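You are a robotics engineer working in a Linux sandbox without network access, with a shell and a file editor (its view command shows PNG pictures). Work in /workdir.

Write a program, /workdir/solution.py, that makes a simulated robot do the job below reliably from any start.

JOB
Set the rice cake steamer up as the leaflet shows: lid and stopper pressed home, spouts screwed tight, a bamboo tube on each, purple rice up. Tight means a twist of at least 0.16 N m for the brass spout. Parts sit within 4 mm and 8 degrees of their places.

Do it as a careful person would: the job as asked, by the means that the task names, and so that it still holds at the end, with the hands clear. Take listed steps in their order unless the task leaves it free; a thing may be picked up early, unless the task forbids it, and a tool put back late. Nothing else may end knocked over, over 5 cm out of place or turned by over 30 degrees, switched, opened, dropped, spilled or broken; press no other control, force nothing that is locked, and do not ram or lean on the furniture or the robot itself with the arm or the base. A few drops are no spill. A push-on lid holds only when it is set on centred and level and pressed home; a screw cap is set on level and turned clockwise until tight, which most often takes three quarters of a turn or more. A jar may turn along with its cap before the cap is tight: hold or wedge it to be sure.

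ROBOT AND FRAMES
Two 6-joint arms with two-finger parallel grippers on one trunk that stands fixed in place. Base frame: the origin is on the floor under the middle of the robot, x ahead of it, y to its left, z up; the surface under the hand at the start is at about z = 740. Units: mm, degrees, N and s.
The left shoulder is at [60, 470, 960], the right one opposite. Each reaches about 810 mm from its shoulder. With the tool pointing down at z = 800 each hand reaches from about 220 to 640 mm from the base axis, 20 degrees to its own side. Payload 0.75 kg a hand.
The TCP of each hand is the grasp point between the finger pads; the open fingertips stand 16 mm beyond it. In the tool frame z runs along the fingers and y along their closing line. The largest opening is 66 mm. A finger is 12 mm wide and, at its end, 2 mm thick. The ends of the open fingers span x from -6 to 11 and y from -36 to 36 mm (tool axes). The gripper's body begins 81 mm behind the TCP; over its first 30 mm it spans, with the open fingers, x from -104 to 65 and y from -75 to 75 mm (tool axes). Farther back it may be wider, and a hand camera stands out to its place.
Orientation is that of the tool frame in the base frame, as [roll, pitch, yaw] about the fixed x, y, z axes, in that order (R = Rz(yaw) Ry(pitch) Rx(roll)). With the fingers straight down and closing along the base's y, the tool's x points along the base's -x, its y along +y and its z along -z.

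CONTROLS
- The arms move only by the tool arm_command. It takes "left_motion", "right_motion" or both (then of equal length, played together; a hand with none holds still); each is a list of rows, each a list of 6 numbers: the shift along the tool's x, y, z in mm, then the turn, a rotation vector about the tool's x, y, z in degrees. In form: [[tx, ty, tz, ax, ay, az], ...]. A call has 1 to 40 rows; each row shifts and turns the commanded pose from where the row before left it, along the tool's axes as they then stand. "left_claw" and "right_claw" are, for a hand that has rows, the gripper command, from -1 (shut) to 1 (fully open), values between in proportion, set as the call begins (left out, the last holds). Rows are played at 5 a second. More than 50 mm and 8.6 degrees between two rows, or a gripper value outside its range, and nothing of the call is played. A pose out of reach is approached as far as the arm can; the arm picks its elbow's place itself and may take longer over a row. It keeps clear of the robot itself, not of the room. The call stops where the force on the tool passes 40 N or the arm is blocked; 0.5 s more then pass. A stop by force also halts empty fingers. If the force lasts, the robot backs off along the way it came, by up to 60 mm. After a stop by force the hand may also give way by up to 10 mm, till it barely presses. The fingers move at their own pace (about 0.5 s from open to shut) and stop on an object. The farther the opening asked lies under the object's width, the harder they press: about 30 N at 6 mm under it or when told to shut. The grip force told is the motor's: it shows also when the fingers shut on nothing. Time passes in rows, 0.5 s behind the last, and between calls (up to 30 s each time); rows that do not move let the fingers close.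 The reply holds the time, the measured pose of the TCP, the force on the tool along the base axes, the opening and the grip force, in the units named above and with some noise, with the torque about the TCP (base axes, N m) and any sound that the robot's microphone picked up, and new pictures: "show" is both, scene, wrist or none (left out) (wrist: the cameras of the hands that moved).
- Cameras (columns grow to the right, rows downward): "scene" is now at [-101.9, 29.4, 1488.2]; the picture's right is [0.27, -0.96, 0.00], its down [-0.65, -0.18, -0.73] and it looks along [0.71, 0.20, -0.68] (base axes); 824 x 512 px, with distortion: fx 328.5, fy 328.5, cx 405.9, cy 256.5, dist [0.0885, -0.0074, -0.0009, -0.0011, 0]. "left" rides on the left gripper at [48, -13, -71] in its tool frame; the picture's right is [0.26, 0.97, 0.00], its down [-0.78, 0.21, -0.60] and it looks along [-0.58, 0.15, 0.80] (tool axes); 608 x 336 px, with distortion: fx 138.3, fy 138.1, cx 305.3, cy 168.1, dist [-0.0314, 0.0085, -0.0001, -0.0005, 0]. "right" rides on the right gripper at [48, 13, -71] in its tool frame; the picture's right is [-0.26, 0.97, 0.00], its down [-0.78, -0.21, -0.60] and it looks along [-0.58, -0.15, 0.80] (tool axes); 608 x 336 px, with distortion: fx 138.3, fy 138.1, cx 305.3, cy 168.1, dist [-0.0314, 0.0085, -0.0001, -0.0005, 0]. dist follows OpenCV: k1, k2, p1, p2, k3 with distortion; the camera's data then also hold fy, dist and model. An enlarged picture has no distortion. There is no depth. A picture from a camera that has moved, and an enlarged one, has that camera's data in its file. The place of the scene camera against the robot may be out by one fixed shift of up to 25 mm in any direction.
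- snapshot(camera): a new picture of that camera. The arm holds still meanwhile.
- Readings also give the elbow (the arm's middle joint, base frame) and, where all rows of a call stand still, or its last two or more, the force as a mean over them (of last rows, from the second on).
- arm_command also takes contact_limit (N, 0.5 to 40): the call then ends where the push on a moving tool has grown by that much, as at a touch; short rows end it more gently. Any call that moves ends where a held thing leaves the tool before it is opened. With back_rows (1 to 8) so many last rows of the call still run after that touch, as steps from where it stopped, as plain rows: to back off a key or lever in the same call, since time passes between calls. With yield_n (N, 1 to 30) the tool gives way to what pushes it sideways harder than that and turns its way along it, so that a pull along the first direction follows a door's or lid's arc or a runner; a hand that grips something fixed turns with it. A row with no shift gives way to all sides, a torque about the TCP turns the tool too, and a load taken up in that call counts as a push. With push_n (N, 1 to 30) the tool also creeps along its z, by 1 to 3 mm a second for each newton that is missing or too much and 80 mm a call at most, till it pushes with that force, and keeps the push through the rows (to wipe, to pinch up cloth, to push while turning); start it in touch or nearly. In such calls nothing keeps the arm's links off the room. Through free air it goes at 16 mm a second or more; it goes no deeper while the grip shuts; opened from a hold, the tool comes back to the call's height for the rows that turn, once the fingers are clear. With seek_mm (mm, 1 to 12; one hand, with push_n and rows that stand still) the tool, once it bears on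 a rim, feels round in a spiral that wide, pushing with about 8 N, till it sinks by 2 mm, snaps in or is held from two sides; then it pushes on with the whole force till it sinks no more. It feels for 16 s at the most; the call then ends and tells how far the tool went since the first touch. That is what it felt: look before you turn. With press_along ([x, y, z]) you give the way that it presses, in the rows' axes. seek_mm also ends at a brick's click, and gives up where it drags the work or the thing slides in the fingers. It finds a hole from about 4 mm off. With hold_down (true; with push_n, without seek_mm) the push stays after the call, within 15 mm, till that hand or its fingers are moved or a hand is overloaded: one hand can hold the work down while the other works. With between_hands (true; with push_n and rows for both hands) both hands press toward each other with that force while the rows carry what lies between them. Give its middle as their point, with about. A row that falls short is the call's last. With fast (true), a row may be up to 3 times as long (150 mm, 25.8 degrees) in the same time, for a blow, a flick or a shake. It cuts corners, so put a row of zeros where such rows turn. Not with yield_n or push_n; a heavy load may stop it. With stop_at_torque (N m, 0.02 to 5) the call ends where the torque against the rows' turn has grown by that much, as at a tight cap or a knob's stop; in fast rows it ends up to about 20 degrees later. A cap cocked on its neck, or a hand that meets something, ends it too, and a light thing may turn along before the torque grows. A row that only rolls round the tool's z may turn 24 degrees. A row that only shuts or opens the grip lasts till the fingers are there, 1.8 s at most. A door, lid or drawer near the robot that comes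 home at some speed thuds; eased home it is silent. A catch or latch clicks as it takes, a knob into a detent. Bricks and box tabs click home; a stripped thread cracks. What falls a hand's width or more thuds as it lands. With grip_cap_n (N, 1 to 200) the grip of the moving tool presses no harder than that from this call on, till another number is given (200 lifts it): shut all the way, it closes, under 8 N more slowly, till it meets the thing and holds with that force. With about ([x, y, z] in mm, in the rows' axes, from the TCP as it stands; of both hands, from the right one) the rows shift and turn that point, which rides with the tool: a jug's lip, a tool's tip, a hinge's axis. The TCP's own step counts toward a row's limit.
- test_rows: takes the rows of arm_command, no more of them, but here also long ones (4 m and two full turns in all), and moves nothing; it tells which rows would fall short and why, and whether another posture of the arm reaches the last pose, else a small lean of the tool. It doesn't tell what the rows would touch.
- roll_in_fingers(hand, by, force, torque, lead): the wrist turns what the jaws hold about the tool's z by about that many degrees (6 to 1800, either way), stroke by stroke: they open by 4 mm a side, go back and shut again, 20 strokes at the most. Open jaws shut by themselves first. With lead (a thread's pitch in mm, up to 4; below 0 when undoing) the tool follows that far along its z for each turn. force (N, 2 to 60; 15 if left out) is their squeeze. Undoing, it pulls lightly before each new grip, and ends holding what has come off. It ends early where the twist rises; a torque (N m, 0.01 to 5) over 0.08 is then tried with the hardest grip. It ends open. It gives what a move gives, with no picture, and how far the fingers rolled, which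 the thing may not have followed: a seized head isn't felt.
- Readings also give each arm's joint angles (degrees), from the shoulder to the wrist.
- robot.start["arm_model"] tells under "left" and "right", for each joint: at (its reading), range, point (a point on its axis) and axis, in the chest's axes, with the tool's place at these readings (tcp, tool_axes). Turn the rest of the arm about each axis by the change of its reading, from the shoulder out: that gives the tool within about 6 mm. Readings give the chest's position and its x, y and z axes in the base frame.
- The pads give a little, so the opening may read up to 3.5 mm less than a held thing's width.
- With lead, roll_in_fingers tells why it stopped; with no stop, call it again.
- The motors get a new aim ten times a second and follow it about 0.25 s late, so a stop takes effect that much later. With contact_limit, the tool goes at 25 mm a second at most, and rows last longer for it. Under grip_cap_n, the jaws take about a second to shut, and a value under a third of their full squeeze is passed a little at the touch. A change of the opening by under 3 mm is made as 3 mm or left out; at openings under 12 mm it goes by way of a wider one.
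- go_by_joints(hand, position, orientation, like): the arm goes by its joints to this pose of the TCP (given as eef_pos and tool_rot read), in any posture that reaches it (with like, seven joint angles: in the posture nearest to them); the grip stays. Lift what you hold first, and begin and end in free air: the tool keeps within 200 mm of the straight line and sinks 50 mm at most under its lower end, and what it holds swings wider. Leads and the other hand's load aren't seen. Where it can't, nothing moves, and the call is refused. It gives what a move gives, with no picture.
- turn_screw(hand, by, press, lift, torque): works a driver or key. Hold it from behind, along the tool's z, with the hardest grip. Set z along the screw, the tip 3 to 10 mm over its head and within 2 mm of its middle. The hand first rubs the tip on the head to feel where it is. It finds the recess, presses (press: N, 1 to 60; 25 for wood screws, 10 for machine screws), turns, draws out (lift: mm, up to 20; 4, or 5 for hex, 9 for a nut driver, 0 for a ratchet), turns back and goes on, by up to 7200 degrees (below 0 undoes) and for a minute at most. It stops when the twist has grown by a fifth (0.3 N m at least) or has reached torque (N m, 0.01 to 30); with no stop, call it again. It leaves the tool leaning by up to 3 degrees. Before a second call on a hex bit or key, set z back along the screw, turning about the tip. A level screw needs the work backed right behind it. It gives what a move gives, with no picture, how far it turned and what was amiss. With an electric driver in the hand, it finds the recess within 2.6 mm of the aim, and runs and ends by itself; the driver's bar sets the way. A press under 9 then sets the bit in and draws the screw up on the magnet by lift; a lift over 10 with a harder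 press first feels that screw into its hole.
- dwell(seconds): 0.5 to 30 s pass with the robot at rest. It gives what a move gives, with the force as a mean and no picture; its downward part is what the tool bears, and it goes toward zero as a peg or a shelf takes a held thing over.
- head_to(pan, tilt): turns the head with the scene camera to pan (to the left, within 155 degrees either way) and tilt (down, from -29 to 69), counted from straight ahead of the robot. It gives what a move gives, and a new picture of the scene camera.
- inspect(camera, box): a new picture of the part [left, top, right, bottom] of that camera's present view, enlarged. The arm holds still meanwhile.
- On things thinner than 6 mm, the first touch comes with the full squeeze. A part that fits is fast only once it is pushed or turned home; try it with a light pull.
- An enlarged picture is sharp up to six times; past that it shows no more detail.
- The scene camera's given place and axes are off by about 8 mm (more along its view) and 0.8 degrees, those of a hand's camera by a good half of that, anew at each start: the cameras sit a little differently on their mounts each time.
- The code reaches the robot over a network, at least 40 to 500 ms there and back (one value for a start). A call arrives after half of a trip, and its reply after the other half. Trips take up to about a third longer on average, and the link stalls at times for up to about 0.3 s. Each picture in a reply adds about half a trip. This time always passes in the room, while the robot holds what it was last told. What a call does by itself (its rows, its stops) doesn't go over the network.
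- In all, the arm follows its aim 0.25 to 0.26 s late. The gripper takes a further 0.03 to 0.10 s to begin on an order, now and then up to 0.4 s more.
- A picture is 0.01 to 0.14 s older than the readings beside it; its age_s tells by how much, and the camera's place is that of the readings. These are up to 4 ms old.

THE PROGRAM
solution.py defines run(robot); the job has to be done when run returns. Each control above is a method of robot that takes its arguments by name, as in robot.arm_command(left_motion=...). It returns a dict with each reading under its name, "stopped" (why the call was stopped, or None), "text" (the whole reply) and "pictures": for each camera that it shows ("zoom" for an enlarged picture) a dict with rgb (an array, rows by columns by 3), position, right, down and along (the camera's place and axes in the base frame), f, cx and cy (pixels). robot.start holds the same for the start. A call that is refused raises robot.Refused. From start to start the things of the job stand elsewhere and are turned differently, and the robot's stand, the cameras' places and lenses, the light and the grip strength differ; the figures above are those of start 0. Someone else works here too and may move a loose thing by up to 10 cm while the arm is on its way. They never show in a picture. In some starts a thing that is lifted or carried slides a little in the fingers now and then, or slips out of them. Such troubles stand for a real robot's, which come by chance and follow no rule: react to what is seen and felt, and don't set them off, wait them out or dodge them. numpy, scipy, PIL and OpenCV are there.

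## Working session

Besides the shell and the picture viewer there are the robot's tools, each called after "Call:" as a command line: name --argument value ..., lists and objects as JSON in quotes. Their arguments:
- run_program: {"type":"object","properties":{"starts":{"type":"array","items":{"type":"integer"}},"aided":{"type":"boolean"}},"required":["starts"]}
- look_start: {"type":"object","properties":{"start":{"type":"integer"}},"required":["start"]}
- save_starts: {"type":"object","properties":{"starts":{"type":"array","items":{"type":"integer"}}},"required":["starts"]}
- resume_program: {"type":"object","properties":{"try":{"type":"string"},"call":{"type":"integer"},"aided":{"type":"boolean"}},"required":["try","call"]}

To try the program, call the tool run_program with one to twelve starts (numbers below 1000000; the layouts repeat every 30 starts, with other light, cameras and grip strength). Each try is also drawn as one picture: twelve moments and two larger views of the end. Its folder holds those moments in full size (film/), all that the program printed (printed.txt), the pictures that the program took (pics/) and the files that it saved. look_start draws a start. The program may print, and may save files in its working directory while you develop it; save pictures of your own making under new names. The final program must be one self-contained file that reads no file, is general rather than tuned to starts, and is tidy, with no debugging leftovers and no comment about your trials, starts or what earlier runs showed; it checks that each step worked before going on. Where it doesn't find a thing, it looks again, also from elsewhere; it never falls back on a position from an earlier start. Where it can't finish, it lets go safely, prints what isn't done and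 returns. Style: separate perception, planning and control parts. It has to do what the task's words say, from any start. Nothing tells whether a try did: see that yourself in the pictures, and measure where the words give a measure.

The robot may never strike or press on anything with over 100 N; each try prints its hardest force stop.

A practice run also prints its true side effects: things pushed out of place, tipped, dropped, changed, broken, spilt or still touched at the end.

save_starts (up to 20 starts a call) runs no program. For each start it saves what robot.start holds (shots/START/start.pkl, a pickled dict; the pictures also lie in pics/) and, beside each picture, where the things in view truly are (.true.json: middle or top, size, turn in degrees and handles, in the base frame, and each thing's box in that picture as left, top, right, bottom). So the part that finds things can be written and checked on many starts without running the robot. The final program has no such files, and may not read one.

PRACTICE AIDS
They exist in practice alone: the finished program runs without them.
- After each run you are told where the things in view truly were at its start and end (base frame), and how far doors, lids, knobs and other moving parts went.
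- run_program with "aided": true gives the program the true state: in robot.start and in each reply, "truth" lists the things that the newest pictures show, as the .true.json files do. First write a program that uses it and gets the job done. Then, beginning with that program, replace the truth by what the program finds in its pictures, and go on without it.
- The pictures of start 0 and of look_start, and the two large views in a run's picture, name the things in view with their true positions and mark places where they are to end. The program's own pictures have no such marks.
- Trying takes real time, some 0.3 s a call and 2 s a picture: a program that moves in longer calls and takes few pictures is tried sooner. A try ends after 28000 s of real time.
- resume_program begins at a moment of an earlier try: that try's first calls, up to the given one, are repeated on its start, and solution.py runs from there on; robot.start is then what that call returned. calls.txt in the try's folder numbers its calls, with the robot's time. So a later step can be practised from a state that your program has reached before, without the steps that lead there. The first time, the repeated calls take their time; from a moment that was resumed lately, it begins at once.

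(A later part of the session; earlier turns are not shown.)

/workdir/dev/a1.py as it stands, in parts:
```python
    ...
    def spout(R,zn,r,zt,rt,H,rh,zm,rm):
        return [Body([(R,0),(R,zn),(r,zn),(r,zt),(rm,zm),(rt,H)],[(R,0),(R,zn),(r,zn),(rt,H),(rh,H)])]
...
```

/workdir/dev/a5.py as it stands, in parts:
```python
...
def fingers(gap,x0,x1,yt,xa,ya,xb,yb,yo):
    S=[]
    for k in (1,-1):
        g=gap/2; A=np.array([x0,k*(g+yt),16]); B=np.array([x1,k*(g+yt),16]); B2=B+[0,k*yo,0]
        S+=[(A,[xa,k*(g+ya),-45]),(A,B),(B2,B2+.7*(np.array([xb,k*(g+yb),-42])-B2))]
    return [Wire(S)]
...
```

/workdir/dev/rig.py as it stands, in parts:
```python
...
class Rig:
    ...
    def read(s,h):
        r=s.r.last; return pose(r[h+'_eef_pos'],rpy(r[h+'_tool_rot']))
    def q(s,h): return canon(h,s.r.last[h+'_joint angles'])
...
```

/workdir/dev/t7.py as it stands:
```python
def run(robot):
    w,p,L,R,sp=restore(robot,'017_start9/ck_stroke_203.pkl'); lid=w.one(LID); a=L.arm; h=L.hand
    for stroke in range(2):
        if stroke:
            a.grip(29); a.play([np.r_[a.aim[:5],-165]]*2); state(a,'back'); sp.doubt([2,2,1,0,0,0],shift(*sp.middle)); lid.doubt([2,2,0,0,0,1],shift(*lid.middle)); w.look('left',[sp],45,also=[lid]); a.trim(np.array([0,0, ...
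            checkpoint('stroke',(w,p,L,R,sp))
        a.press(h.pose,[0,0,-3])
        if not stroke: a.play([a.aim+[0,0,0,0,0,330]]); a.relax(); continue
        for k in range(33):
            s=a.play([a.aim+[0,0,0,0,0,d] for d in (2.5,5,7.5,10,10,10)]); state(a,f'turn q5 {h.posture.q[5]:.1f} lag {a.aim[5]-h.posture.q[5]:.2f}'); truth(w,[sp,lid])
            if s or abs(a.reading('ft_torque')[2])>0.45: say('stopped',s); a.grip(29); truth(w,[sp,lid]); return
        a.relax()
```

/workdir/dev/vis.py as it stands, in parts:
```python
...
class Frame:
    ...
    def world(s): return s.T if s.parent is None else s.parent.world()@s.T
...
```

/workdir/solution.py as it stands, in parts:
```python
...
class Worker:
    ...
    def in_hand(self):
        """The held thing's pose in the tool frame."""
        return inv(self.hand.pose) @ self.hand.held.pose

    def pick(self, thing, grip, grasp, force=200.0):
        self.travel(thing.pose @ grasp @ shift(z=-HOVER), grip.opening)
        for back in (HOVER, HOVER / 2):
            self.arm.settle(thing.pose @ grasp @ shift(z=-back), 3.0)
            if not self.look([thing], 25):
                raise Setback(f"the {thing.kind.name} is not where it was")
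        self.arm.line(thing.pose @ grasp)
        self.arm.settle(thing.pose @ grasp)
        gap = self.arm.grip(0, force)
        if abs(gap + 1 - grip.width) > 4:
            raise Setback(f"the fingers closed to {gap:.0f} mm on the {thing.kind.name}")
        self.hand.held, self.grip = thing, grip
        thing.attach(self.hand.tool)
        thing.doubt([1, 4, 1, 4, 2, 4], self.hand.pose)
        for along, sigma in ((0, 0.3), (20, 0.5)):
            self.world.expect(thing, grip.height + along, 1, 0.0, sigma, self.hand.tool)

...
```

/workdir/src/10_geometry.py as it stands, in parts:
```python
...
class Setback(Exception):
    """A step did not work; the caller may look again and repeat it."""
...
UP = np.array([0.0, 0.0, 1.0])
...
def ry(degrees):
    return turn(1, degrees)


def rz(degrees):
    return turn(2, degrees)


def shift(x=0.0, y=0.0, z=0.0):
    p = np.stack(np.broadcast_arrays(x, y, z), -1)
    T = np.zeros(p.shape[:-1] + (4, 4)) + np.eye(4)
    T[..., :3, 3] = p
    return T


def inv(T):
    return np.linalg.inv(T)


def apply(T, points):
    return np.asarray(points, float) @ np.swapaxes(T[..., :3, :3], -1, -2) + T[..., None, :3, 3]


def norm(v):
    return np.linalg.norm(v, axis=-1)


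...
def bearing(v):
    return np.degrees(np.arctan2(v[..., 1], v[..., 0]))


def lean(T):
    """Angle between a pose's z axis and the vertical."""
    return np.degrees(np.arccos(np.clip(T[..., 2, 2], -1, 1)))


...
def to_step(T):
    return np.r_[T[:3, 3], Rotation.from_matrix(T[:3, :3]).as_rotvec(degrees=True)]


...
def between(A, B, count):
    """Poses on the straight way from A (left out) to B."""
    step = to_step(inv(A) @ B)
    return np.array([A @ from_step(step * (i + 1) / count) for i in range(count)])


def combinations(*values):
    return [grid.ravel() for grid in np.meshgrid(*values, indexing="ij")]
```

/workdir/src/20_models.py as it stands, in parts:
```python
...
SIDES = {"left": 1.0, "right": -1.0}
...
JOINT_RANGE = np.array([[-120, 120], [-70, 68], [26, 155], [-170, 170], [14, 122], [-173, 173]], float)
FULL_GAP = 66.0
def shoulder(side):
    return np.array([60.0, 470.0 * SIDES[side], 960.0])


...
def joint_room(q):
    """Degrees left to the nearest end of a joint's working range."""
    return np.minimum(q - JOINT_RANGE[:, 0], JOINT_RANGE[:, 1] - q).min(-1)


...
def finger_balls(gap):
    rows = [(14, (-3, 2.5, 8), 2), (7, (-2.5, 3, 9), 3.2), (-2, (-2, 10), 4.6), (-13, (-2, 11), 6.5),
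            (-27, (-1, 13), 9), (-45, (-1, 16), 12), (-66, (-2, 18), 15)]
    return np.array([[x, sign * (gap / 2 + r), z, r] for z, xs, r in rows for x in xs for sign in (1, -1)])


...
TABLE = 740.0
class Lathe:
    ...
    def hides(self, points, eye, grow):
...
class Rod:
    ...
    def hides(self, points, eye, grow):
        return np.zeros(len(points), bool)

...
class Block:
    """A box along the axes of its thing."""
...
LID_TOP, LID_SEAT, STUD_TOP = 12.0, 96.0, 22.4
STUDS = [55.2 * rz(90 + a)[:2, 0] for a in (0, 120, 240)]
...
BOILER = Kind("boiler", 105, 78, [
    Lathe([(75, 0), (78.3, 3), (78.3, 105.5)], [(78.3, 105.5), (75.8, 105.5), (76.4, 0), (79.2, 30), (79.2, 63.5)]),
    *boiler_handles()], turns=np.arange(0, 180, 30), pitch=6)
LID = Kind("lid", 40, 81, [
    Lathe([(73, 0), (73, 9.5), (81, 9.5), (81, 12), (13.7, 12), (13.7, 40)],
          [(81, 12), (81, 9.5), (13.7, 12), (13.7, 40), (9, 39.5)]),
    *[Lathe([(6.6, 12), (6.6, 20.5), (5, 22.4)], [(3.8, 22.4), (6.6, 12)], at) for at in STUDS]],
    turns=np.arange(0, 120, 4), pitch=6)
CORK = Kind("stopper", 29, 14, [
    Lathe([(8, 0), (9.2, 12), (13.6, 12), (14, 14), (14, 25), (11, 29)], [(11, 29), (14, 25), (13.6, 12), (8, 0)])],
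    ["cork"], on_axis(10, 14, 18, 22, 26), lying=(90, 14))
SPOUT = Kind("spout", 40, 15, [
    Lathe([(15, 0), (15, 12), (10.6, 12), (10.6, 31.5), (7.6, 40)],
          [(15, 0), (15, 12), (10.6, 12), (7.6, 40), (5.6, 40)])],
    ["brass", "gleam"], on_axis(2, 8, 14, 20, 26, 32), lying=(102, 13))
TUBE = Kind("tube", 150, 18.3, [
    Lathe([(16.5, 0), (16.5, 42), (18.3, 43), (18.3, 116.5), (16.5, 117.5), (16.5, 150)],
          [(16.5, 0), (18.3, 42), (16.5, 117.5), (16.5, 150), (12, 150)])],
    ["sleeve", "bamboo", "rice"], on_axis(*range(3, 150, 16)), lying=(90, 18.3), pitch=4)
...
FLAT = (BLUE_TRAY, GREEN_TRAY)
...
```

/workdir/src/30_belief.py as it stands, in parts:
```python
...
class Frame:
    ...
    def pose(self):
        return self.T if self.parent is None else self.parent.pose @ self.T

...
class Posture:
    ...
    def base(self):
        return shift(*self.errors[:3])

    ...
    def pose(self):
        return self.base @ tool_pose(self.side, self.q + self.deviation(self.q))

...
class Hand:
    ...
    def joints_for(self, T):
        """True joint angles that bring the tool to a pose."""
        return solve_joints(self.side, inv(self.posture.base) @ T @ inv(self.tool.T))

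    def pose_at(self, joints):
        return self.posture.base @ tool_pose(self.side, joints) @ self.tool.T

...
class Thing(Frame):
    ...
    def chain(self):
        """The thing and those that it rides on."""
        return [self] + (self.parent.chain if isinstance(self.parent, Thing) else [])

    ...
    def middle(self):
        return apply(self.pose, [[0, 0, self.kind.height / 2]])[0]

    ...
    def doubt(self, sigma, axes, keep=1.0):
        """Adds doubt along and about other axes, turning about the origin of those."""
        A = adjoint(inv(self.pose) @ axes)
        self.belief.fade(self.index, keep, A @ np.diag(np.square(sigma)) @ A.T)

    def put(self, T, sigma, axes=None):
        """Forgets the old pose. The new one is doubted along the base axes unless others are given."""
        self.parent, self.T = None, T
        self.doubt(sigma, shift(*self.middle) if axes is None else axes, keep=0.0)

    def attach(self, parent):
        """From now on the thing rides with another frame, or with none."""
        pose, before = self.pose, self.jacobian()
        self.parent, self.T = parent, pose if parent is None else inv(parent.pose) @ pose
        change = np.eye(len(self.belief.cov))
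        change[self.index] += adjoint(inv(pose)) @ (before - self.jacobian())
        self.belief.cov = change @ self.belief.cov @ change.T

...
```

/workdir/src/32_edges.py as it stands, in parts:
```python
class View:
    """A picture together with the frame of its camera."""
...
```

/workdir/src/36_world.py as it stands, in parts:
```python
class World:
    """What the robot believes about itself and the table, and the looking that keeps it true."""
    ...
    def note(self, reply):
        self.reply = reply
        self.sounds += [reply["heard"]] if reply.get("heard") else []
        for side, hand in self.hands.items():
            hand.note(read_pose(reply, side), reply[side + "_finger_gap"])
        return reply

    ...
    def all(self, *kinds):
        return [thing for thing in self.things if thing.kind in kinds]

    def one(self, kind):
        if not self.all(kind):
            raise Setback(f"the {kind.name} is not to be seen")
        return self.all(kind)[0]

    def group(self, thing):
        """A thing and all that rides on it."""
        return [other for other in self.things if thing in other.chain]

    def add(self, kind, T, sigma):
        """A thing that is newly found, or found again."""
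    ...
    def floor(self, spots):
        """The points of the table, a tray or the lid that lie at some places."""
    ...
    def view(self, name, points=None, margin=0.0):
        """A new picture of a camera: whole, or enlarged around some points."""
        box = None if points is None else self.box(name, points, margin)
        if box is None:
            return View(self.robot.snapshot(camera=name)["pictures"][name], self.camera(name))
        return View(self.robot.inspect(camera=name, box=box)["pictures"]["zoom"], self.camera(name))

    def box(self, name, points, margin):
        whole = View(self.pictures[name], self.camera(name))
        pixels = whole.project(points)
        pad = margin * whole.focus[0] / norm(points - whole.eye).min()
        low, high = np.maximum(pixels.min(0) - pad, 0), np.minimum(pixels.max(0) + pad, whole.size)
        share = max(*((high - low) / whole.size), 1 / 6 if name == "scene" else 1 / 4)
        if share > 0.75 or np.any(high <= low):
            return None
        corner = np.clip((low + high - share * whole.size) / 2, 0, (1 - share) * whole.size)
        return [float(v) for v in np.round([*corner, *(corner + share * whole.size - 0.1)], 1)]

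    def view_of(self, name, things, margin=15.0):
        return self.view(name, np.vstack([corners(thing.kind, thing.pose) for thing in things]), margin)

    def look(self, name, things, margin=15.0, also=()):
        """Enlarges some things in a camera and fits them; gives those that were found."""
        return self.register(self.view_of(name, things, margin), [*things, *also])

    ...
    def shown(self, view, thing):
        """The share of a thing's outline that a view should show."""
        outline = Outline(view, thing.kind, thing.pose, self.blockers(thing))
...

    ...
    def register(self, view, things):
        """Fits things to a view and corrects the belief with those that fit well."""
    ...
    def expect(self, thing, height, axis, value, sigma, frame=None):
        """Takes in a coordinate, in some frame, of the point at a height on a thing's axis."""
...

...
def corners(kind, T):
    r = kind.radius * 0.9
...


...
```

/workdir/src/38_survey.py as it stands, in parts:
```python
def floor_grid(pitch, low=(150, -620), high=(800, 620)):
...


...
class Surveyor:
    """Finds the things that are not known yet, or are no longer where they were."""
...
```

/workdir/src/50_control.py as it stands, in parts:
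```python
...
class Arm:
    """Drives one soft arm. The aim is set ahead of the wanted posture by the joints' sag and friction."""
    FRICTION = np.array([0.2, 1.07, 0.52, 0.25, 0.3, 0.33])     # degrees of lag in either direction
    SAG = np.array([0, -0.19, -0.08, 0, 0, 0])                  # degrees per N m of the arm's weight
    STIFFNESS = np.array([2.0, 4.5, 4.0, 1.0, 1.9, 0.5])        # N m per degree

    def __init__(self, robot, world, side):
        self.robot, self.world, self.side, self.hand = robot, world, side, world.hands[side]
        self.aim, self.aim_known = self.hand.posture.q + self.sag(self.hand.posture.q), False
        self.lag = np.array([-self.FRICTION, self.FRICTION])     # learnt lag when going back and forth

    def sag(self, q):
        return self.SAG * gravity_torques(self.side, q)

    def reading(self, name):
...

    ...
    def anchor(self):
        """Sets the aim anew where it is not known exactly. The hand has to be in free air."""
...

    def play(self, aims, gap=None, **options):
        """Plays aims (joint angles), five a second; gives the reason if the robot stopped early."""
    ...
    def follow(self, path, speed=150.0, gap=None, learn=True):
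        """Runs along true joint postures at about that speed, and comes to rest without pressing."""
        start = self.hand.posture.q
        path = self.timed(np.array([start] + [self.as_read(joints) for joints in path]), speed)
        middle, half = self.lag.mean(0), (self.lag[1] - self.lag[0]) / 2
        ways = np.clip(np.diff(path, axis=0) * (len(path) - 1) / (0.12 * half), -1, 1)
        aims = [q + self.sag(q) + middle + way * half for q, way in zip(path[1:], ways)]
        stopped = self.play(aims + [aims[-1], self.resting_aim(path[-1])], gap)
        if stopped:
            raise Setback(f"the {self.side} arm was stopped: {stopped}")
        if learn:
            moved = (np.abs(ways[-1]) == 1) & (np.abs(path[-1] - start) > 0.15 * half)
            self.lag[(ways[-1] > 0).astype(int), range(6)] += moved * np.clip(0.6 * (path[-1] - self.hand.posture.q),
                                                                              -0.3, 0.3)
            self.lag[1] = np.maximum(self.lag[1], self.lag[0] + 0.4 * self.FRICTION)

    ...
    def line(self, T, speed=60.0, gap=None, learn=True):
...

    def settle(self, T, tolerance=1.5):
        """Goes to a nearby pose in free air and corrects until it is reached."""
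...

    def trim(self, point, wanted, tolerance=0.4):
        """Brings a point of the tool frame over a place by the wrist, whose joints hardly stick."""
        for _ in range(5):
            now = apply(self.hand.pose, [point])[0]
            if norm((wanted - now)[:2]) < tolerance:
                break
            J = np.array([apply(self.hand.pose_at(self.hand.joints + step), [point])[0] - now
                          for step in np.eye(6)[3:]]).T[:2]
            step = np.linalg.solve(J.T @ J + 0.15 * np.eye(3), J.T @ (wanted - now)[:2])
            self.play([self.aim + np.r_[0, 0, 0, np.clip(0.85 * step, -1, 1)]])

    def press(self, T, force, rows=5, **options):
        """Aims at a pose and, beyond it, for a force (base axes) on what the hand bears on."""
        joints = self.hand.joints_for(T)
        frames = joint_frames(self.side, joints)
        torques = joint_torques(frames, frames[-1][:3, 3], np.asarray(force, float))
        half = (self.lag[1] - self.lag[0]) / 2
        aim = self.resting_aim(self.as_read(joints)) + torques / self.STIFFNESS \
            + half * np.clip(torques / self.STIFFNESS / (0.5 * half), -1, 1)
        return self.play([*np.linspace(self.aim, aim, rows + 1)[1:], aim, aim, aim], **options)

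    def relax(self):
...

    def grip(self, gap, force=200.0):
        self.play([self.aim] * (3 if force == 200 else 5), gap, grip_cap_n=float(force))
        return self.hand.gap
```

```bash
cd /workdir; cat > src/40_planning.py <<'E'


# ======================================================================== planning

PLATFORM = Block((-400, -640, 0), (190, 640, 835))      # what the arms are mounted on
HALF_WIDTH = 610.0              # the arms stay this near the robot's middle, away from any wall
PALM_MARGIN, FINGER_MARGIN, LOAD_MARGIN = 8.0, 1.0, 2.0
HOVER, LIFT = 50.0, 40.0        # how far the hand stands back from a grasp, and how high a thing is lifted
OVER = 22.0                     # how high a carried thing arrives over the mouth of its place
PAD_MIDDLE = 3.0                # along the tool's x
UPRIGHT_REACH = 572.0           # from the shoulder, for a hand that points straight down over the lid
ALL_ROUND = np.arange(0, 360, 10)


def tool_down(heading=0.0, tilt=0.0, roll=0.0):
    """Fingers leaning from straight down toward a heading; at roll 0 the camera is underneath."""
    return rz(heading) @ ry(180 - tilt) @ rz(roll)


class Grip:
    """A way to hold a round thing: the height on its axis, its width there, the fingers' angle to the axis
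    (0: from its top), the hand's roll, and how far beyond the tool point the axis crosses the pads."""

    def __init__(self, height, width, pitch=0.0, roll=0.0, depth=0.0, spare=14.0, cost=0.0):
        self.height, self.width, self.opening, self.cost = height, width, width + spare, cost
        self.tool = shift(z=height) @ tool_down(0, pitch, roll) @ shift(x=-PAD_MIDDLE, z=-depth)

    def grasps(self, thing):
        """Tool poses in the thing's frame, all round its axis."""
        return rz(bearing(-thing.pose[2, :3]) * (not thing.upright) + ALL_ROUND) @ self.tool


NUT_GRIP = Grip(9, 30, depth=10, spare=11)
GRIPS = {
    LID: [Grip(22 + pitch / 20, 27.4, pitch, depth=8, cost=pitch / 12) for pitch in (0, 15, 30, 45, 55)],
    CORK: [Grip(22, 28, pitch, roll, 8, cost=pitch / 15 + roll / 180)
           for pitch in (0, 15, 30, 45, 60, 75, 90) for roll in (0, 180)],
    SPOUT: [Grip(25, 21.2, pitch, roll, depth, spare, pitch / 100 + (depth - 7) / 3 + (14 - spare) / 4)
            for depth, spare in ((7, 14), (10, 14), (10, 9)) for pitch in (20, 35, 50, 65, 80, 95, 110)
            for roll in (0, 180)],
    TUBE: [Grip(height, width, pitch, roll, spare=16, cost=abs(pitch - 55) / 30 + (height > 117))
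           for height, width in ((100, 36.6), (134, 33)) for pitch in (55, 40, 70, 85, 25, 100) for roll in (0, 180)]}


class Place:
    """Poses at which a thing may end, on a base or on the table, and how deep it enters on the way there."""

    def __init__(self, base, poses, entry=0.0):
        self.base, self.poses, self.entry = base, poses, entry

    @property
    def targets(self):
        return self.poses if self.base is None else self.base.pose @ self.poses

    def only(self, index):
        return Place(self.base, self.poses[index:index + 1], self.entry)

    def offset(self, thing):
        """Where a thing's foot is, from the place, along the base axes."""
        return thing.pose[:3, 3] - self.targets[0, :3, 3]


class Plan:
    def __init__(self, cost=np.inf, hand=None, thing=None, grip=None, grasp=None, place=None):
        self.cost, self.hand, self.thing, self.grip, self.grasp, self.place = cost, hand, thing, grip, grasp, place

    def __bool__(self):
        return bool(np.isfinite(self.cost))

    def __lt__(self, other):
        return self.cost < other.cost


class Planner:
    def __init__(self, world):
        self.world, self.random = world, np.random.default_rng(0)
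        self.variety = 0.0      # chance added to the costs, so that a step that failed is tried another way

    def distance(self, hand, centres, radii, ignore=()):
        """Least distance between a set of balls and the surroundings, for each of many sets."""
        gaps = np.minimum(np.minimum(centres[..., 2] - TABLE, HALF_WIDTH - np.abs(centres[..., 1])), 60.0 + radii)
        for thing in self.world.things:
            if thing not in ignore and hand.held not in thing.chain:
                near = norm(centres - thing.middle) < thing.kind.size + radii + 70
                if near.any():
                    gaps[near] = np.minimum(gaps[near], thing.distance(centres[near]))
        other = next(h for h in self.world.hands.values() if h is not hand)
        low, high = centres.reshape(-1, 3).min(0), centres.reshape(-1, 3).max(0)
        for centre, radius in zip(*other.balls(other.joints, other.gap)):
            if norm(centre - np.clip(centre, low, high)) < radius + 130:
                gaps = np.minimum(gaps, norm(centres - centre) - radius - 15)
        return (gaps - radii).min(-1)

    def clearance(self, hand, joints, gap, load=None, ignore=()):
        """Room beyond the margins for an arm in many postures; load is a kind and its pose in the tool."""
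        room = self.distance(hand, *hand.balls(joints), ignore) - PALM_MARGIN
        palm, palm_radii = hand.balls(joints, limbs=False)
        column = np.maximum(norm(palm[..., :2] - shoulder(hand.side)[:2]) - 75, palm[..., 2] - 1020)
        room = np.minimum(room, (np.minimum(column, PLATFORM.distance(palm)) - palm_radii).min(-1) - PALM_MARGIN)
        tools, parts = hand.pose_at(joints), [(np.eye(4), finger_balls(gap), FINGER_MARGIN)]
        for T, balls, margin in parts + ([] if load is None else [(load[1], load[0].balls(), LOAD_MARGIN)]):
            room = np.minimum(room, self.distance(hand, apply(tools @ T, balls[:, :3]), balls[:, 3], ignore) - margin)
        return room

    def cost(self, hand, tools, gap, ignore=(), margin=0.0):
        """Cost of each of many short sequences of tool poses; infinite where one cannot be done."""
        joints = hand.joints_for(tools)
        room = joint_room(joints).min(1)
        reachable = (room > 0) & (np.abs(np.diff(joints, axis=1)).max((1, 2), initial=0) < 35)
        costs = np.full(len(tools), np.inf)
        if reachable.any():
            joints, room = joints[reachable], room[reachable]
            free = self.clearance(hand, joints, gap, ignore=ignore).min(1) - margin
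            costs[reachable] = np.where(free > 0, 0, np.inf) + 3 * np.exp(-np.maximum(free, 0) / 4) \
                + 2 * np.exp(-room / 8) + np.abs(joints[:, 0, [3, 5]]).sum(1) / 200
        return costs

    def picking_costs(self, hand, tools, gap, ignore=()):
        ways = [tools @ shift(z=-HOVER), tools @ shift(z=-HOVER / 2), tools,
                shift(z=LIFT / 2) @ tools, shift(z=LIFT) @ tools]
        return self.cost(hand, np.stack(ways, 1), gap, ignore)

    def placing_costs(self, hand, tools, gap, entry, ignore=()):
        ways = [shift(z=entry + OVER) @ tools, shift(z=entry / 2 + OVER / 2) @ tools, tools,
                tools @ shift(z=-HOVER / 2), tools @ shift(z=-HOVER)]
        return self.cost(hand, np.stack(ways, 1), gap, ignore)

    def plan(self, hand, thing, place=None, grips=None, ignore=()):
        """The cheapest grasp with which a thing can be taken and then put at a place."""
        best = Plan()
        for grip in grips or GRIPS[thing.kind]:
            if grip.cost >= best.cost:
                continue
            grasps = grip.grasps(thing)
            costs = self.picking_costs(hand, thing.pose @ grasps, grip.opening, ignore)
            costs += grip.cost + self.variety * (self.random.random(len(costs)) + self.random.random())
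            grasps, costs = grasps[costs < best.cost], costs[costs < best.cost]
            if place is not None and len(costs):
                tools = (place.targets[:, None] @ grasps).reshape(-1, 4, 4)
                _, first, index = np.unique(tools.round(2).reshape(-1, 16), True, True, axis=0)
                placing = self.placing_costs(hand, tools[first], grip.opening, place.entry, [thing, *ignore])
                costs += placing[index].reshape(len(place.poses), -1).min(0)
            if len(costs):
                best = min(best, Plan(costs.min(), hand, thing, grip, grasps[costs.argmin()], place))
        return best

    def viewpoint(self, hand, point):
        """A tool pose, well clear of everything, from which the hand's camera sees a point."""
        headings, tilts, aside = combinations(np.arange(0, 360, 20), [0, 20, 40], [20, 90, 160])
        tools = shift(*point) @ tool_down(headings, tilts) @ shift(x=aside, z=-230.0)
        costs = self.cost(hand, tools[:, None], FULL_GAP, margin=35) + np.abs(aside - 90) / 100 + tilts / 50
        costs += self.variety * self.random.random(len(costs))
        around = point + apply(rz(np.arange(0, 360, 45)), [[20, 0, 10]])[:, 0]
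        for i in np.flatnonzero(np.isfinite(costs)):
            eye = (tools[i] @ hand.camera.T)[:3, 3]
            costs[i] += 5 * np.any([thing.hides(around, eye) for thing in self.world.all(TUBE, BOILER)], 0).mean()
        if not np.isfinite(costs.min()):
            raise Setback(f"the {hand.side} camera cannot get near")
        return tools[costs.argmin()]

    def inside_table(self, spots):
        """How far some places lie inside the part of the table that the trays and the boiler prove to be there."""
        known = [apply(tray.pose, np.array(combinations([-120, 120], [-135, 135], [0])).T)
                 for tray in self.world.all(*FLAT)]
        known += [boiler.middle + 75 * rz(ALL_ROUND)[:, :3, 0] for boiler in self.world.all(BOILER)]
        sides = ConvexHull(np.vstack(known)[:, :2]).equations
        return -(spots[:, :2] @ sides[:, :2].T + sides[:, 2]).max(1)

    def free_spots(self, hand, thing, avoid=(), count=8):
        """Level places with room all round where a thing can be put aside, if it can be, far from some points."""
        spots = self.world.floor(floor_grid(15))
        spots = spots[(self.inside_table(spots) > 25) & (spots[:, 2] < TABLE + 10)]
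        radius = thing.kind.radius if thing.upright else thing.kind.size
        costs = np.abs(norm(spots[:, :2] - shoulder(hand.side)[:2]) - 430) / 100
        for other in self.world.things:
            if other is not thing:
                room = other.distance(spots + 40 * UP if other.kind is BOILER else spots + 10 * UP) - radius
                if other.kind in FLAT:
                    room = np.min([piece.distance(apply(inv(other.pose), spots + 8 * UP))
                                   for piece in other.kind.pieces if type(piece) is not Block], 0) - radius + 15
                costs += np.where(room > 22, 0, np.inf) + 3 * np.exp(-room / 40) * (other.kind not in FLAT)
        for point in avoid:
            costs += 8 * np.exp(-(norm(spots[:, :2] - point[:2]) / 100) ** 2)
        chosen = []
        for i in np.argsort(costs)[:np.isfinite(costs).sum()]:
            if len(chosen) < count and costs[i] < costs.min() + 3 and all(norm(spots[i] - s) > 35 for s in chosen):
                chosen.append(spots[i])
        return np.reshape(chosen, (-1, 3))

    def boiler_move(self, studs):
        """The shortest free slide of the boiler that brings the studs into the left arm's reach, and its cost."""
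        boiler, moves = self.world.one(BOILER), floor_grid(6, (-150, -150), (151, 151))
        far = norm(studs[:, None, :2] + moves - shoulder("left")[:2]).max(0)
        ends = np.c_[boiler.middle[:2] + moves, np.full(len(moves), TABLE + 8)]
        costs = norm(moves) / 40 + np.maximum(far - UPRIGHT_REACH + 10, 0) / 3 \
            + np.maximum(norm((ends - shoulder("right"))[:, :2]) - 670, 0) / 20 \
            + np.maximum(60 - self.inside_table(ends), 0) / 2
        start = ends[norm(moves).argmin()]
        for other in self.world.things:
            if boiler not in other.chain and other.kind is not LID:
                needed = min(BOILER.radius + (10 if other.kind in FLAT else 50), other.distance(start[None])[0] - 1)
                for share in (0.5, 1.0):
                    costs[other.distance(start + share * (ends - start)) < needed] = np.inf
        return moves[costs.argmin()], costs.min()

    def route(self, hand, goal, gap, margin=12.0):
        """A free path in joint space from where the arm is to a goal."""
        start = hand.joints
        load = None if hand.held is None else (hand.held.kind, inv(hand.pose) @ hand.held.pose)
        ends = np.maximum(self.clearance(hand, np.array([start, goal]), gap, load), -10)
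        routes = [[]] + [[raised(start, a), raised(goal, b)]
                         for a, b in sorted(zip(*combinations([0, 7, 15, 25, 35], [0, 7, 15, 25, 35])), key=sum)[1:]]
        routes += [[raised(start, a), raised(start + (goal - start) * self.random.random(6), c)
                    + self.random.normal(0, 15, 6), raised(goal, b)] for a, b, c in self.random.uniform(0, 35, (80, 3))]
        for vias in routes:
            path = subdivide(np.array([start, *np.clip(np.reshape(vias, (-1, 6)), *JOINT_RANGE.T), goal]))
            tools = hand.pose_at(path)
            away = [norm(tools[:, :3, 3] - end) + 100 * norm(tools[:, :3, 0] - x)
                    for end, x in zip(tools[[0, -1], :3, 3], tools[[0, -1], :3, 0])]
            needed = np.minimum(margin, np.minimum(*[end - 2 + 0.15 * way for end, way in zip(ends, away)]))
            if load is not None and load[0] is not SPOUT:
                leans = lean(tools @ load[1])
                if leans.max() > max(leans[0], leans[-1]) + 25:
                    continue
            if np.all(self.clearance(hand, path, gap, load) >= needed):
                return path
        raise Setback(f"no free path for the {hand.side} arm")


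def raised(joints, degrees):
    """The same posture with the arm swung up at the shoulder and the tool's lean about kept."""
    swung = joints + [0, -degrees, 0, 0, 0, 0]
    wrist = ry(degrees) @ rz(joints[3]) @ ry(joints[4]) @ rz(joints[5])
    level = np.r_[swung[:3], bearing(wrist[:3, 2]), lean(wrist), bearing(wrist[2, :3] * [-1, 1, 1])]
    return level if joint_room(level) > 0 and np.abs(level - swung).max() < 70 else swung


def subdivide(corners):
    """Joint postures along a path, close enough together to check and to follow."""
    legs = [np.linspace(a, b, 2 + int(np.max(np.abs(b - a) / [1.5, 1.5, 2, 4, 4, 6])))[1:]
            for a, b in zip(corners[:-1], corners[1:])]
    return np.vstack([corners[:1], *legs])
E
python3 - <<'E'
p='/workdir/src/50_control.py'; s=open(p).read()
s=s.replace('''    STIFFNESS = np.array([2.0, 4.5, 4.0, 1.0, 1.9, 0.5])        # N m per degree
''','''    STIFFNESS = np.array([2.0, 4.5, 4.0, 1.0, 1.9, 0.25])       # N m per degree
    WRIST = [3, 4]
''')
s=s.replace("        if learn:\n","        if learn and self.aim_known:\n")
old=s[s.index('    def trim('):s.index('    def press(')]
new='''    def bend(self, joints, free, point, wanted, axes=(0, 1)):
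        """Changes only some joints, so that a point of the tool frame gets to a place along some base axes."""
        steps, axes = np.eye(6)[free], list(axes)
        for _ in range(2):
            places = apply(self.hand.pose_at(np.vstack([joints, joints + steps])), [point])[:, 0, axes]
            J = (places[1:] - places[0]).T
            joints = joints + np.linalg.solve(J.T @ J + 0.3 * np.eye(len(free)), J.T @ (wanted[axes] - places[0])) @ steps
        return joints

    def trim(self, point, wanted, tolerance=0.4):
        """Brings a point of the tool frame over a place by the wrist, whose joints hardly stick."""
        for _ in range(5):
            if norm((wanted - apply(self.hand.pose, [point])[0])[:2]) < tolerance:
                break
            step = self.bend(self.hand.joints, self.WRIST, point, wanted) - self.hand.joints
            self.play([self.aim + np.clip(0.85 * step, -1, 1)])

    def dip(self, point, wanted):
        """Lowers a point of the tool frame to a place. The elbow, whose play would lead it aside, stays still."""
        path, free = [self.hand.joints], [1, *self.WRIST]
        for station in np.linspace(apply(self.hand.pose, [point])[0], wanted, 5)[1:]:
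            path.append(self.bend(path[-1], free, point, station, (0, 1, 2)))
        self.follow(path[1:], 12, learn=False)

    def swivel(self, point, rolls, offsets=0.0, **options):
        """Rolls the tool about a point of its frame, and moves that point sideways, by the wrist alone."""
        start, half = self.hand.joints, (self.lag[1] - self.lag[0]) / 2
        stations = apply(self.hand.pose, [point]) + np.zeros((len(rolls), 3)) + offsets
        path = np.array([self.bend(start + roll * np.eye(6)[5], self.WRIST, point, station)
                         for roll, station in zip(rolls, stations)]) - start
        leads = half * np.clip(np.diff(path, axis=0, prepend=0) / 0.03, -1, 1) * np.isin(range(6), self.WRIST)
        return self.play([*(self.aim + path + leads), self.aim + path[-1], self.aim + path[-1]], **options)

    def roll_to(self, point, angle, **options):
        """Rolls the last joint to an angle, about a point of the tool frame."""
        by = angle - self.hand.posture.q[5]
        return self.swivel(point, np.linspace(0, by, 2 + int(abs(by) / 7.5))[1:], **options)

    def stir(self, point, radius):
        """Moves a point of the tool frame round a level spiral and back to its middle."""
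        phase = np.linspace(0, 1, 33)[1:]
        radii = radius * np.minimum(phase / 0.6, np.minimum(1, (1 - phase) / 0.1))
        self.swivel(point, 0 * phase, radii[:, None] * rz(1080 * phase)[:, :3, 0])

'''
s=s.replace(old,new)
s=s.replace('''    def grip(self, gap, force=200.0):
        self.play([self.aim] * (3 if force == 200 else 5), gap, grip_cap_n=float(force))
''','''    def grip(self, gap):
        self.play([self.aim] * 3, gap)
''')
open(p,'w').write(s)
E
cat > src/55_skills.py <<'E'


class Worker:
    """One arm's skills: going somewhere, taking a thing, and putting it in its place."""
    STROKE = 160.0              # the last joint rolls between minus and plus this angle when it screws
    TIGHT = 0.21                # N m beyond the wrist's own friction

    def __init__(self, robot, world, planner, side):
        self.world, self.planner, self.side = world, planner, side
        self.arm, self.hand, self.grip = Arm(robot, world, side), world.hands[side], None

    def route(self, T, gap=None):
        if not self.arm.aim_known:
            self.arm.anchor()
        return self.planner.route(self.hand, self.hand.joints_for(T), max(gap or 0.0, self.hand.gap))

    def travel(self, T, gap=None):
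        self.arm.follow(self.route(T, gap), gap=gap)

    def approach(self, goal, thing, gap=None):
        """Travels to a goal near a thing, and makes sure on the way that the thing is still there."""
        path = self.route(goal(), gap)
        far = np.flatnonzero(norm(self.hand.pose_at(path)[:, :3, 3] - goal()[:3, 3]) > 90)
        if thing is not None and len(far) > 1:
            self.arm.follow(path[:far[-1] + 1], gap=gap)
            self.sight(thing, 30)
            path = self.route(goal(), gap)
        self.arm.follow(path, gap=gap)

    def park(self):
        """Goes out of the way and out of the scene camera's view. A held thing keeps its lean."""
        spot = shift(290, 450 * SIDES[self.side], 1060)
        if self.hand.held is None:
            T = spot @ tool_down()
        else:
            attitude = shift(*-self.hand.pose[:3, 3]) @ self.hand.pose
            xs, headings = combinations([0, 60, 120, 180], ALL_ROUND)
            tools = spot @ shift(xs, -60 * SIDES[self.side]) @ rz(headings) @ attitude
            costs = self.planner.cost(self.hand, tools[:, None], self.hand.gap) + xs / 100
            T = tools[costs.argmin()] if np.isfinite(costs.min()) else self.hand.pose
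        if norm(to_step(inv(self.hand.pose) @ T)) > 30:
            self.travel(T)

    def withdraw(self):
        """Gets clear after a setback. What is still held stays in the fingers."""
        self.arm.relax()
        if self.hand.held is not None and self.hand.gap < self.grip.width - 6:
            self.let_go().lost = True
        if self.hand.held is None and self.grip is not None and self.hand.gap < self.grip.opening - 3:
            self.arm.grip(self.grip.opening)
        if self.hand.held is not None or self.planner.clearance(self.hand, self.hand.joints, self.hand.gap) < 15:
            away = self.hand.pose @ shift(z=-HOVER) if self.hand.held is None else shift(z=LIFT) @ self.hand.pose
            tools = between(self.hand.pose, away, 4)
            for T in tools[joint_room(self.hand.joints_for(tools)) > -5][-1:]:
                self.arm.line(T, learn=False)
        self.park()

    def sight(self, thing, margin=20.0, cameras=None):
        """Looks at a thing with the hand's camera, or else the head's. It is given up if it fits in neither."""
        tried = False
        for name in cameras or (self.side, "scene"):
            if self.world.shown(self.world.expected_view(name), thing) > 0.25:
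                tried = True
                if thing in self.world.look(name, [thing], margin, self.world.all(BOILER, LID, SPOUT, CORK, TUBE)):
                    return True
        if tried:
            (thing.chain[-1] if thing.fitted else thing).lost = True
            raise Setback(f"the {thing.kind.name} is not where it was")
        return False

    def in_hand(self):
        """The held thing's pose in the tool frame."""
        return inv(self.hand.pose) @ self.hand.held.pose

    def over(self, place, height):
        """The tool pose that has the held thing at some height over its place."""
        return shift(z=height) @ place.targets[0] @ inv(self.in_hand())

    def reach(self, thing, grip, grasp):
        """Brings the open fingers round a thing."""
        self.grip = grip
        self.approach(lambda: thing.pose @ grasp @ shift(z=-HOVER), thing, grip.opening)
        for back in (HOVER, HOVER / 2):
            self.arm.settle(thing.pose @ grasp @ shift(z=-back), 3.0)
            self.sight(thing)
        self.arm.line(thing.pose @ grasp)
        self.arm.settle(thing.pose @ grasp)

    def squeeze(self, thing):
        gap = self.arm.grip(0)
        if abs(gap + 1 - self.grip.width) > 3.5:
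            thing.doubt([4, 4, 1, 2, 2, 5], shift(*thing.middle))
            raise Setback(f"the fingers closed to {gap:.0f} mm on the {thing.kind.name}")

    def take(self, plan):
        """Grips a thing. If it is fitted to another, that one is held by it."""
        thing = plan.thing
        self.reach(thing, plan.grip, plan.grasp)
        self.squeeze(thing)
        self.hand.held = thing.chain[-1] if thing.fitted else thing
        self.hand.held.attach(self.hand.tool)
        self.hand.held.doubt([1, 4, 1, 4, 2, 4], self.hand.pose)
        for along, sigma in ((0, 0.3), (20, 0.5)):
            self.world.expect(thing, plan.grip.height + along, 1, 0.0, sigma, self.hand.tool)

    def lift(self):
        self.arm.line(shift(z=LIFT) @ self.hand.pose, learn=False)
        self.check_hold()

    def check_hold(self):
        """Sees how the thing sits in the fingers now; it may have slid."""
        thing = self.hand.held
        for camera, slide in ((self.side, 2), (self.side, 7), ("scene", 2)):
            thing.doubt([slide, 0.2, slide, 0.5, 2 * slide, 0.5], self.hand.pose)
            if self.hand.gap > self.grip.width - 6 and self.world.look(camera, [thing], 5 * slide):
                return
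        raise Setback(f"the {thing.kind.name} is not as it was in the fingers")

    def placing_costs(self, place):
        return self.planner.placing_costs(self.hand, place.targets @ inv(self.in_hand()), self.grip.opening, place.entry)

    def bring(self, place):
        """Carries the held thing to just over a place; gives the one of its poses that was chosen."""
        costs, thing = self.placing_costs(place), self.hand.held
        if not np.isfinite(costs.min()):
            raise Setback(f"the {thing.kind.name} cannot be placed as it is held")
        place = place.only(costs.argmin())
        self.approach(lambda: self.over(place, place.entry + OVER), place.base)
        self.check_hold()
        if place.base is not None:
            self.sight(place.base)
        self.arm.line(self.over(place, place.entry + 5), learn=False)
        if place.entry:
            thing.doubt([1, 0.1, 1, 0.2, 2, 0.2], self.hand.pose)
            steamer = self.world.group(place.base.chain[-1])
            self.world.look(self.side, [thing], 30, steamer)
            self.world.look("scene", [place.base, thing], 15, steamer)
            self.arm.settle(self.over(place, place.entry + 5), 3.0)
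            self.arm.trim(self.in_hand()[:3, 3], place.targets[0, :3, 3])
        return place

    def lower(self, place, height):
        self.arm.dip(self.in_hand()[:3, 3], place.targets[0, :3, 3] + height * UP)

    def insert(self, place, height, slack):
        """Lowers the held thing into its place, to some height over it. If it sticks on the rim, it feels round."""
        thing = self.hand.held
        self.lower(place, max(height, place.entry - 7))
        for radius in (3, 5, None):
            if place.offset(thing)[2] < place.entry - 4:
                self.lower(place, height)
                if place.offset(thing)[2] < height + slack:
                    return
            self.arm.press(shift(z=-2) @ self.hand.pose, -2 * UP, 2)
            if place.offset(thing)[2] < height + slack:
                return
            if radius:
                self.arm.stir(self.in_hand()[:3, 3], radius)
        raise Setback(f"the {thing.kind.name} does not go in")

    def press_home(self):
        """Presses straight down, harder and harder, until something snaps."""
        for force in (12, 18, 24, 30, 36, 44):
            if "snap" in self.world.sounds or self.arm.press(self.hand.pose, -force * UP, 3):
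                break
        self.arm.relax()
        return "snap" in self.world.sounds

    def drag(self, move):
        """Slides the held boiler over the table, bearing a part of its weight."""
        boiler, start = self.hand.held, self.hand.pose
        try:
            self.arm.line(shift(*move, 6) @ start, 40, learn=False)
            self.arm.line(shift(*move, -1) @ start, 20, learn=False)
        finally:
            self.let_go()
            boiler.put(shift(*boiler.middle[:2], TABLE) @ rz(bearing(boiler.pose[:3, 0])), [5, 5, 0.5, 0.3, 0.3, 6])

    def let_go(self, base=None):
        """In the belief, the held thing no longer rides with the hand."""
        thing, self.hand.held = self.hand.held, None
        thing.attach(base)
        return thing

    def release(self, base=None):
        """Opens the fingers; the thing drops a little and rights itself."""
        thing = self.let_go(base)
        thing.doubt([1.5, 1.5, 2, 3, 3, 3], shift(*thing.pose[:3, 3]))
        self.arm.grip(self.grip.opening)

    def back_off(self):
        self.arm.grip(self.grip.opening)
        self.arm.line(self.hand.pose @ shift(z=-HOVER), learn=False)

    def screw(self, spout):
        """Turns a spout that sits between the open fingers clockwise, stroke by stroke, until it is tight."""
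        pivot, turned = np.array([PAD_MIDDLE, 0, 10]), 0.0
        for stroke in range(6):
            self.arm.roll_to(pivot, -self.STROKE)
            spout.chain[-1].doubt([1.5, 1.5, 0, 0, 0, 1], shift(*spout.middle))
            self.sight(spout, 45)
            self.arm.trim(pivot, spout.pose[:3, 3], 0.6)
            self.squeeze(spout)
            self.arm.press(self.hand.pose, -(4 + stroke) * UP, 2)
            tight = False
            for _ in range(4):
                if not tight and self.arm.roll_to(pivot, self.STROKE, stop_at_torque=0.08):
                    tight = self.tighten(pivot)
                else:
                    break
            turned += self.hand.posture.q[5] + self.STROKE
            self.arm.relax()
            self.arm.grip(self.grip.opening)
            if tight:
                return turned
        raise Setback("the spout does not get tight")

    def tighten(self, pivot):
        """Turns on in small steps while the twist grows; tells whether it came up to the mark."""
        for step in range(20):
            if self.hand.posture.q[5] > self.STROKE + 10:
                break
            self.arm.swivel(pivot, [1.0, 2.0])
            if self.twist() > self.TIGHT + 0.06:
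                return True
            if step > 3 and self.twist() < 0.1:
                break
        return False

    def twist(self):
        """The torque with which the hand turns clockwise about its own axis."""
        return -self.arm.reading("ft_torque") @ self.hand.pose[:3, 2]
E
python3 - <<'E'
p='/workdir/src/36_world.py'; s=open(p).read()
s=s.replace('''    def box(self, name, points, margin):
        whole = View(self.pictures[name], self.camera(name))
''','''    def expected_view(self, name):
        """A camera's present view without a new picture; good for geometry only."""
        return View(self.pictures[name], self.camera(name))

    def box(self, name, points, margin):
        whole = self.expected_view(name)
''')
s=s.replace('''    def view_of(self, name, things, margin=15.0):
        return self.view(name, np.vstack([corners(thing.kind, thing.pose) for thing in things]), margin)

''','')
s=s.replace('''        return self.register(self.view_of(name, things, margin), [*things, *also])''','''        view = self.view(name, np.vstack([corners(thing.kind, thing.pose) for thing in things]), margin)
        return self.register(view, [*things, *also])''')
open(p,'w').write(s)
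E
cat > dev/p1.py <<'E'
# offline planning on detected layouts
exec(open('/workdir/dev/off.py').read())
import time
KINDS={k.name:k for k in Surveyor.CENSUS}
class Rob: start=pickle.load(open('/workdir/shots/0/start.pkl','rb'))
def mk(st):
    w=World(Rob)
    for s,h in w.hands.items(): h.note(shift(290,450*SIDES[s],1060)@tool_down(),66)
    for n,T in pickle.load(open(f'/workdir/viz/found{st}.pkl','rb')): w.add(KINDS[n],T,[1]*6)
    return w,Planner(w)
def desc(pl):
    if not pl: return 'NONE'
    T=pl.thing.pose@pl.grasp; g=pl.grip
    return f"{pl.cost:.1f}:p{180-lean(g.tool):.0f}r{int(g.tool[2,0]>0)}h{g.height:.0f}"
if __name__=='__main__':
  for st in sys.argv[1:]:
    w,p=mk(st); L,R=w.hands.values(); lid,bo=w.one(LID),w.one(BOILER); t0=time.process_time(); out=[]
    studs=np.c_[STUDS,[12]*3]
    opts=[(p.boiler_move(apply(bo.pose@rz(a),studs)),a) for a in (0,60)]; (move,c),a=min(opts,key=lambda o:o[0][1])
    pl=p.plan(L,lid,Place(bo,shift(z=LID_SEAT)@rz(a+np.array([0,120,240])),9.5)); out.append('lid '+desc(pl))
    lid.T=bo.pose@shift(z=LID_SEAT)@rz(a); lid.attach(bo); bo.T=shift(*move)@bo.T
    out.append(f"move {move} c{c:.1f} far {norm(apply(lid.pose,studs)[:,:2]-shoulder('left')[:2]).max():.0f} R{norm(bo.middle[:2]-shoulder('right')[:2]):.0f} in{p.inside_table(bo.middle[None])[0]:.0f}")
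    stage=(rz([30,150,270])@shift(52,0,LID_TOP)); stage=stage[norm((lid.pose@stage)[:,:2,3]-shoulder('left')[:2])<UPRIGHT_REACH+5]
    place=Place(lid,(stage[:,None]@rz(ALL_ROUND)).reshape(-1,4,4)); todo=w.all(SPOUT)
    for k in np.argsort(norm(apply(lid.pose,studs)-shoulder('right')))[::-1]:
        if not todo: break
        pl=min(p.plan(R,s,place) for s in todo); sp=pl.thing or todo[0]; out.append('sp '+desc(pl))
        if not pl:
            out.append('['+' '.join(desc(p.plan(R,sp,place,ignore=[t])) for t in w.all(TUBE))+' all:'+desc(p.plan(R,sp,place,ignore=w.all(TUBE)))+' any:'+desc(p.plan(R,sp))+f' {sp.middle.round()} {bearing(sp.pose[:3,2]):.0f}]')
        todo.remove(sp); sp.T=lid.pose@shift(*studs[k])
    pl=p.plan(L,w.one(CORK),Place(lid,shift(z=28)@rz(ALL_ROUND),12)); out.append('cork '+desc(pl)); w.one(CORK).T=lid.pose@shift(z=28); todo=w.all(TUBE)
    for k in np.argsort(norm(apply(lid.pose,studs)-shoulder('right')))[::-1]:
        place=Place(lid,shift(*studs[k]+12*UP)@rz(ALL_ROUND),28); pl=min(p.plan(R,s,place) for s in todo); out.append('tu '+desc(pl)); t=pl.thing or todo[0]; todo.remove(t); t.T=place.targets[0]
    print(st,' '.join(out),'%.0fs'%(time.process_time()-t0),flush=True)
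E
export OMP_NUM_THREADS=1; (timeout 500 python3 dev/p1.py 31 62 94 125 157 188 > /tmp/a.txt 2>&1 &) ; timeout 500 python3 dev/p1.py 222 253 284 315 347 378; sleep 10; cat /tmp/a.txt
```

```text
222 lid 5.9:p15r0h23 move [-54  42] c1.7 far 558 R669 in96 sp 2.8:p35r0h25 sp NONE [NONE NONE 8.8:p95r1h25 all:8.8:p95r1h25 any:NONE [ 597. -296.  757.] 54] cork 2.0:p0r0h22 tu 2.0:p55r0h100 tu 2.1:p55r0h100 tu 1.9:p40r0h100 7s
253 lid 5.8:p15r0h23 move [-54  78] c2.4 far 561 R668 in75 sp 2.3:p20r0h25 sp 5.2:p80r0h25 sp NONE [NONE 8.7:p95r1h25 NONE all:4.7:p80r1h25 any:3.7:p110r1h25 [ 481. -337.  757.] -24] cork 1.5:p0r0h22 tu 2.1:p55r0h100 tu 2.0:p40r0h100 tu 1.9:p40r0h100 11s
284 lid 7.3:p30r0h24 move [-60 132] c12.3 far 580 R706 in75 sp 2.9:p35r0h25 sp 7.8:p80r1h25 sp NONE [NONE NONE 5.4:p80r1h25 all:5.4:p80r1h25 any:4.3:p95r0h25 [ 544. -283.  757.] 76] cork 2.6:p15r0h22 tu 3.1:p70r1h100 tu 2.3:p55r0h100 tu 1.9:p40r0h100 8s
315 lid 6.0:p15r0h23 move [-54  54] c1.9 far 561 R585 in75 sp 2.3:p20r0h25 sp NONE [NONE NONE NONE all:NONE any:NONE [ 371. -420.  757.] -109] sp NONE [NONE NONE NONE all:NONE any:NONE [ 349. -328.  757.] -50] cork 1.4:p0r0h22 tu 1.9:p55r1h100 tu 1.9:p55r1h100 tu 1.9:p55r1h100 12s
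347 lid 3.8:p0r0h22 move [-12  12] c0.4 far 560 R667 in131 sp 2.3:p20r0h25 sp 6.3:p80r0h25 sp 6.6:p80r1h25 cork 1.3:p0r0h22 tu 2.0:p55r0h100 tu 2.1:p55r0h100 tu 1.9:p40r0h100 8s
378 lid 6.4:p15r0h23 move [-84  60] c5.6 far 571 R655 in75 sp 2.3:p20r0h25 sp 4.9:p50r1h25 sp NONE [NONE NONE NONE all:NONE any:NONE [ 656. -269.  753.] 104] cork 1.4:p0r0h22 tu 2.1:p55r0h100 tu 2.1:p55r0h100 tu 1.8:p25r0h100 8s
31 lid 6.3:p15r0h23 move [-108   30] c2.8 far 561 R669 in83 sp 2.4:p20r0h25 sp 4.7:p80r1h25 sp 6.7:p50r1h25 cork 1.3:p0r0h22 tu 1.9:p55r1h100 tu 2.1:p55r0h100 tu 1.9:p25r0h100 7s
62 lid 5.9:p15r0h23 move [-66  24] c1.8 far 560 R668 in75 sp 2.4:p20r0h25 sp 5.9:p50r1h25 sp NONE [NONE NONE NONE all:NONE any:NONE [ 652. -226.  753.] 43] cork 1.4:p0r0h22 tu 2.0:p55r1h100 tu 2.1:p55r0h100 tu 1.9:p25r0h100 5s
94 lid 6.0:p15r0h23 move [-36  60] c1.7 far 560 R617 in87 sp 2.3:p20r0h25 sp NONE [NONE NONE NONE all:5.5:p65r0h25 any:4.0:p110r1h25 [ 463. -325.  757.] 2] sp NONE [NONE NONE NONE all:NONE any:NONE [ 349. -282.  757.] 117] cork 1.4:p0r0h22 tu 1.7:p55r1h100 tu 1.9:p40r0h100 tu 1.9:p25r0h100 11s
125 lid 6.0:p15r0h23 move [-54  54] c1.9 far 560 R669 in86 sp 2.3:p20r0h25 sp 2.7:p20r0h25 sp 4.9:p80r0h25 cork 1.3:p0r0h22 tu 2.1:p55r0h100 tu 2.1:p40r0h100 tu 1.9:p40r0h100 6s
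157 lid 4.0:p0r0h22 move [-12   6] c0.3 far 560 R631 in148 sp 2.3:p20r0h25 sp 5.5:p80r1h25 sp NONE [6.2:p65r0h25 NONE NONE all:6.0:p80r1h25 any:NONE [ 489. -242.  757.] -79] cork 1.3:p0r0h22 tu 1.9:p55r1h100 tu 2.0:p40r0h100 tu 1.9:p55r1h100 10s
188 lid 6.0:p15r0h23 move [-96  36] c2.6 far 562 R624 in75 sp 2.2:p20r0h25 sp 4.7:p65r0h25 sp NONE [4.7:p80r1h25 NONE NONE all:4.7:p80r1h25 any:NONE [ 491. -292.  757.] 103] cork 1.4:p0r0h22 tu 2.0:p55r1h100 tu 1.9:p40r0h100 tu 1.8:p25r0h100 10s
```

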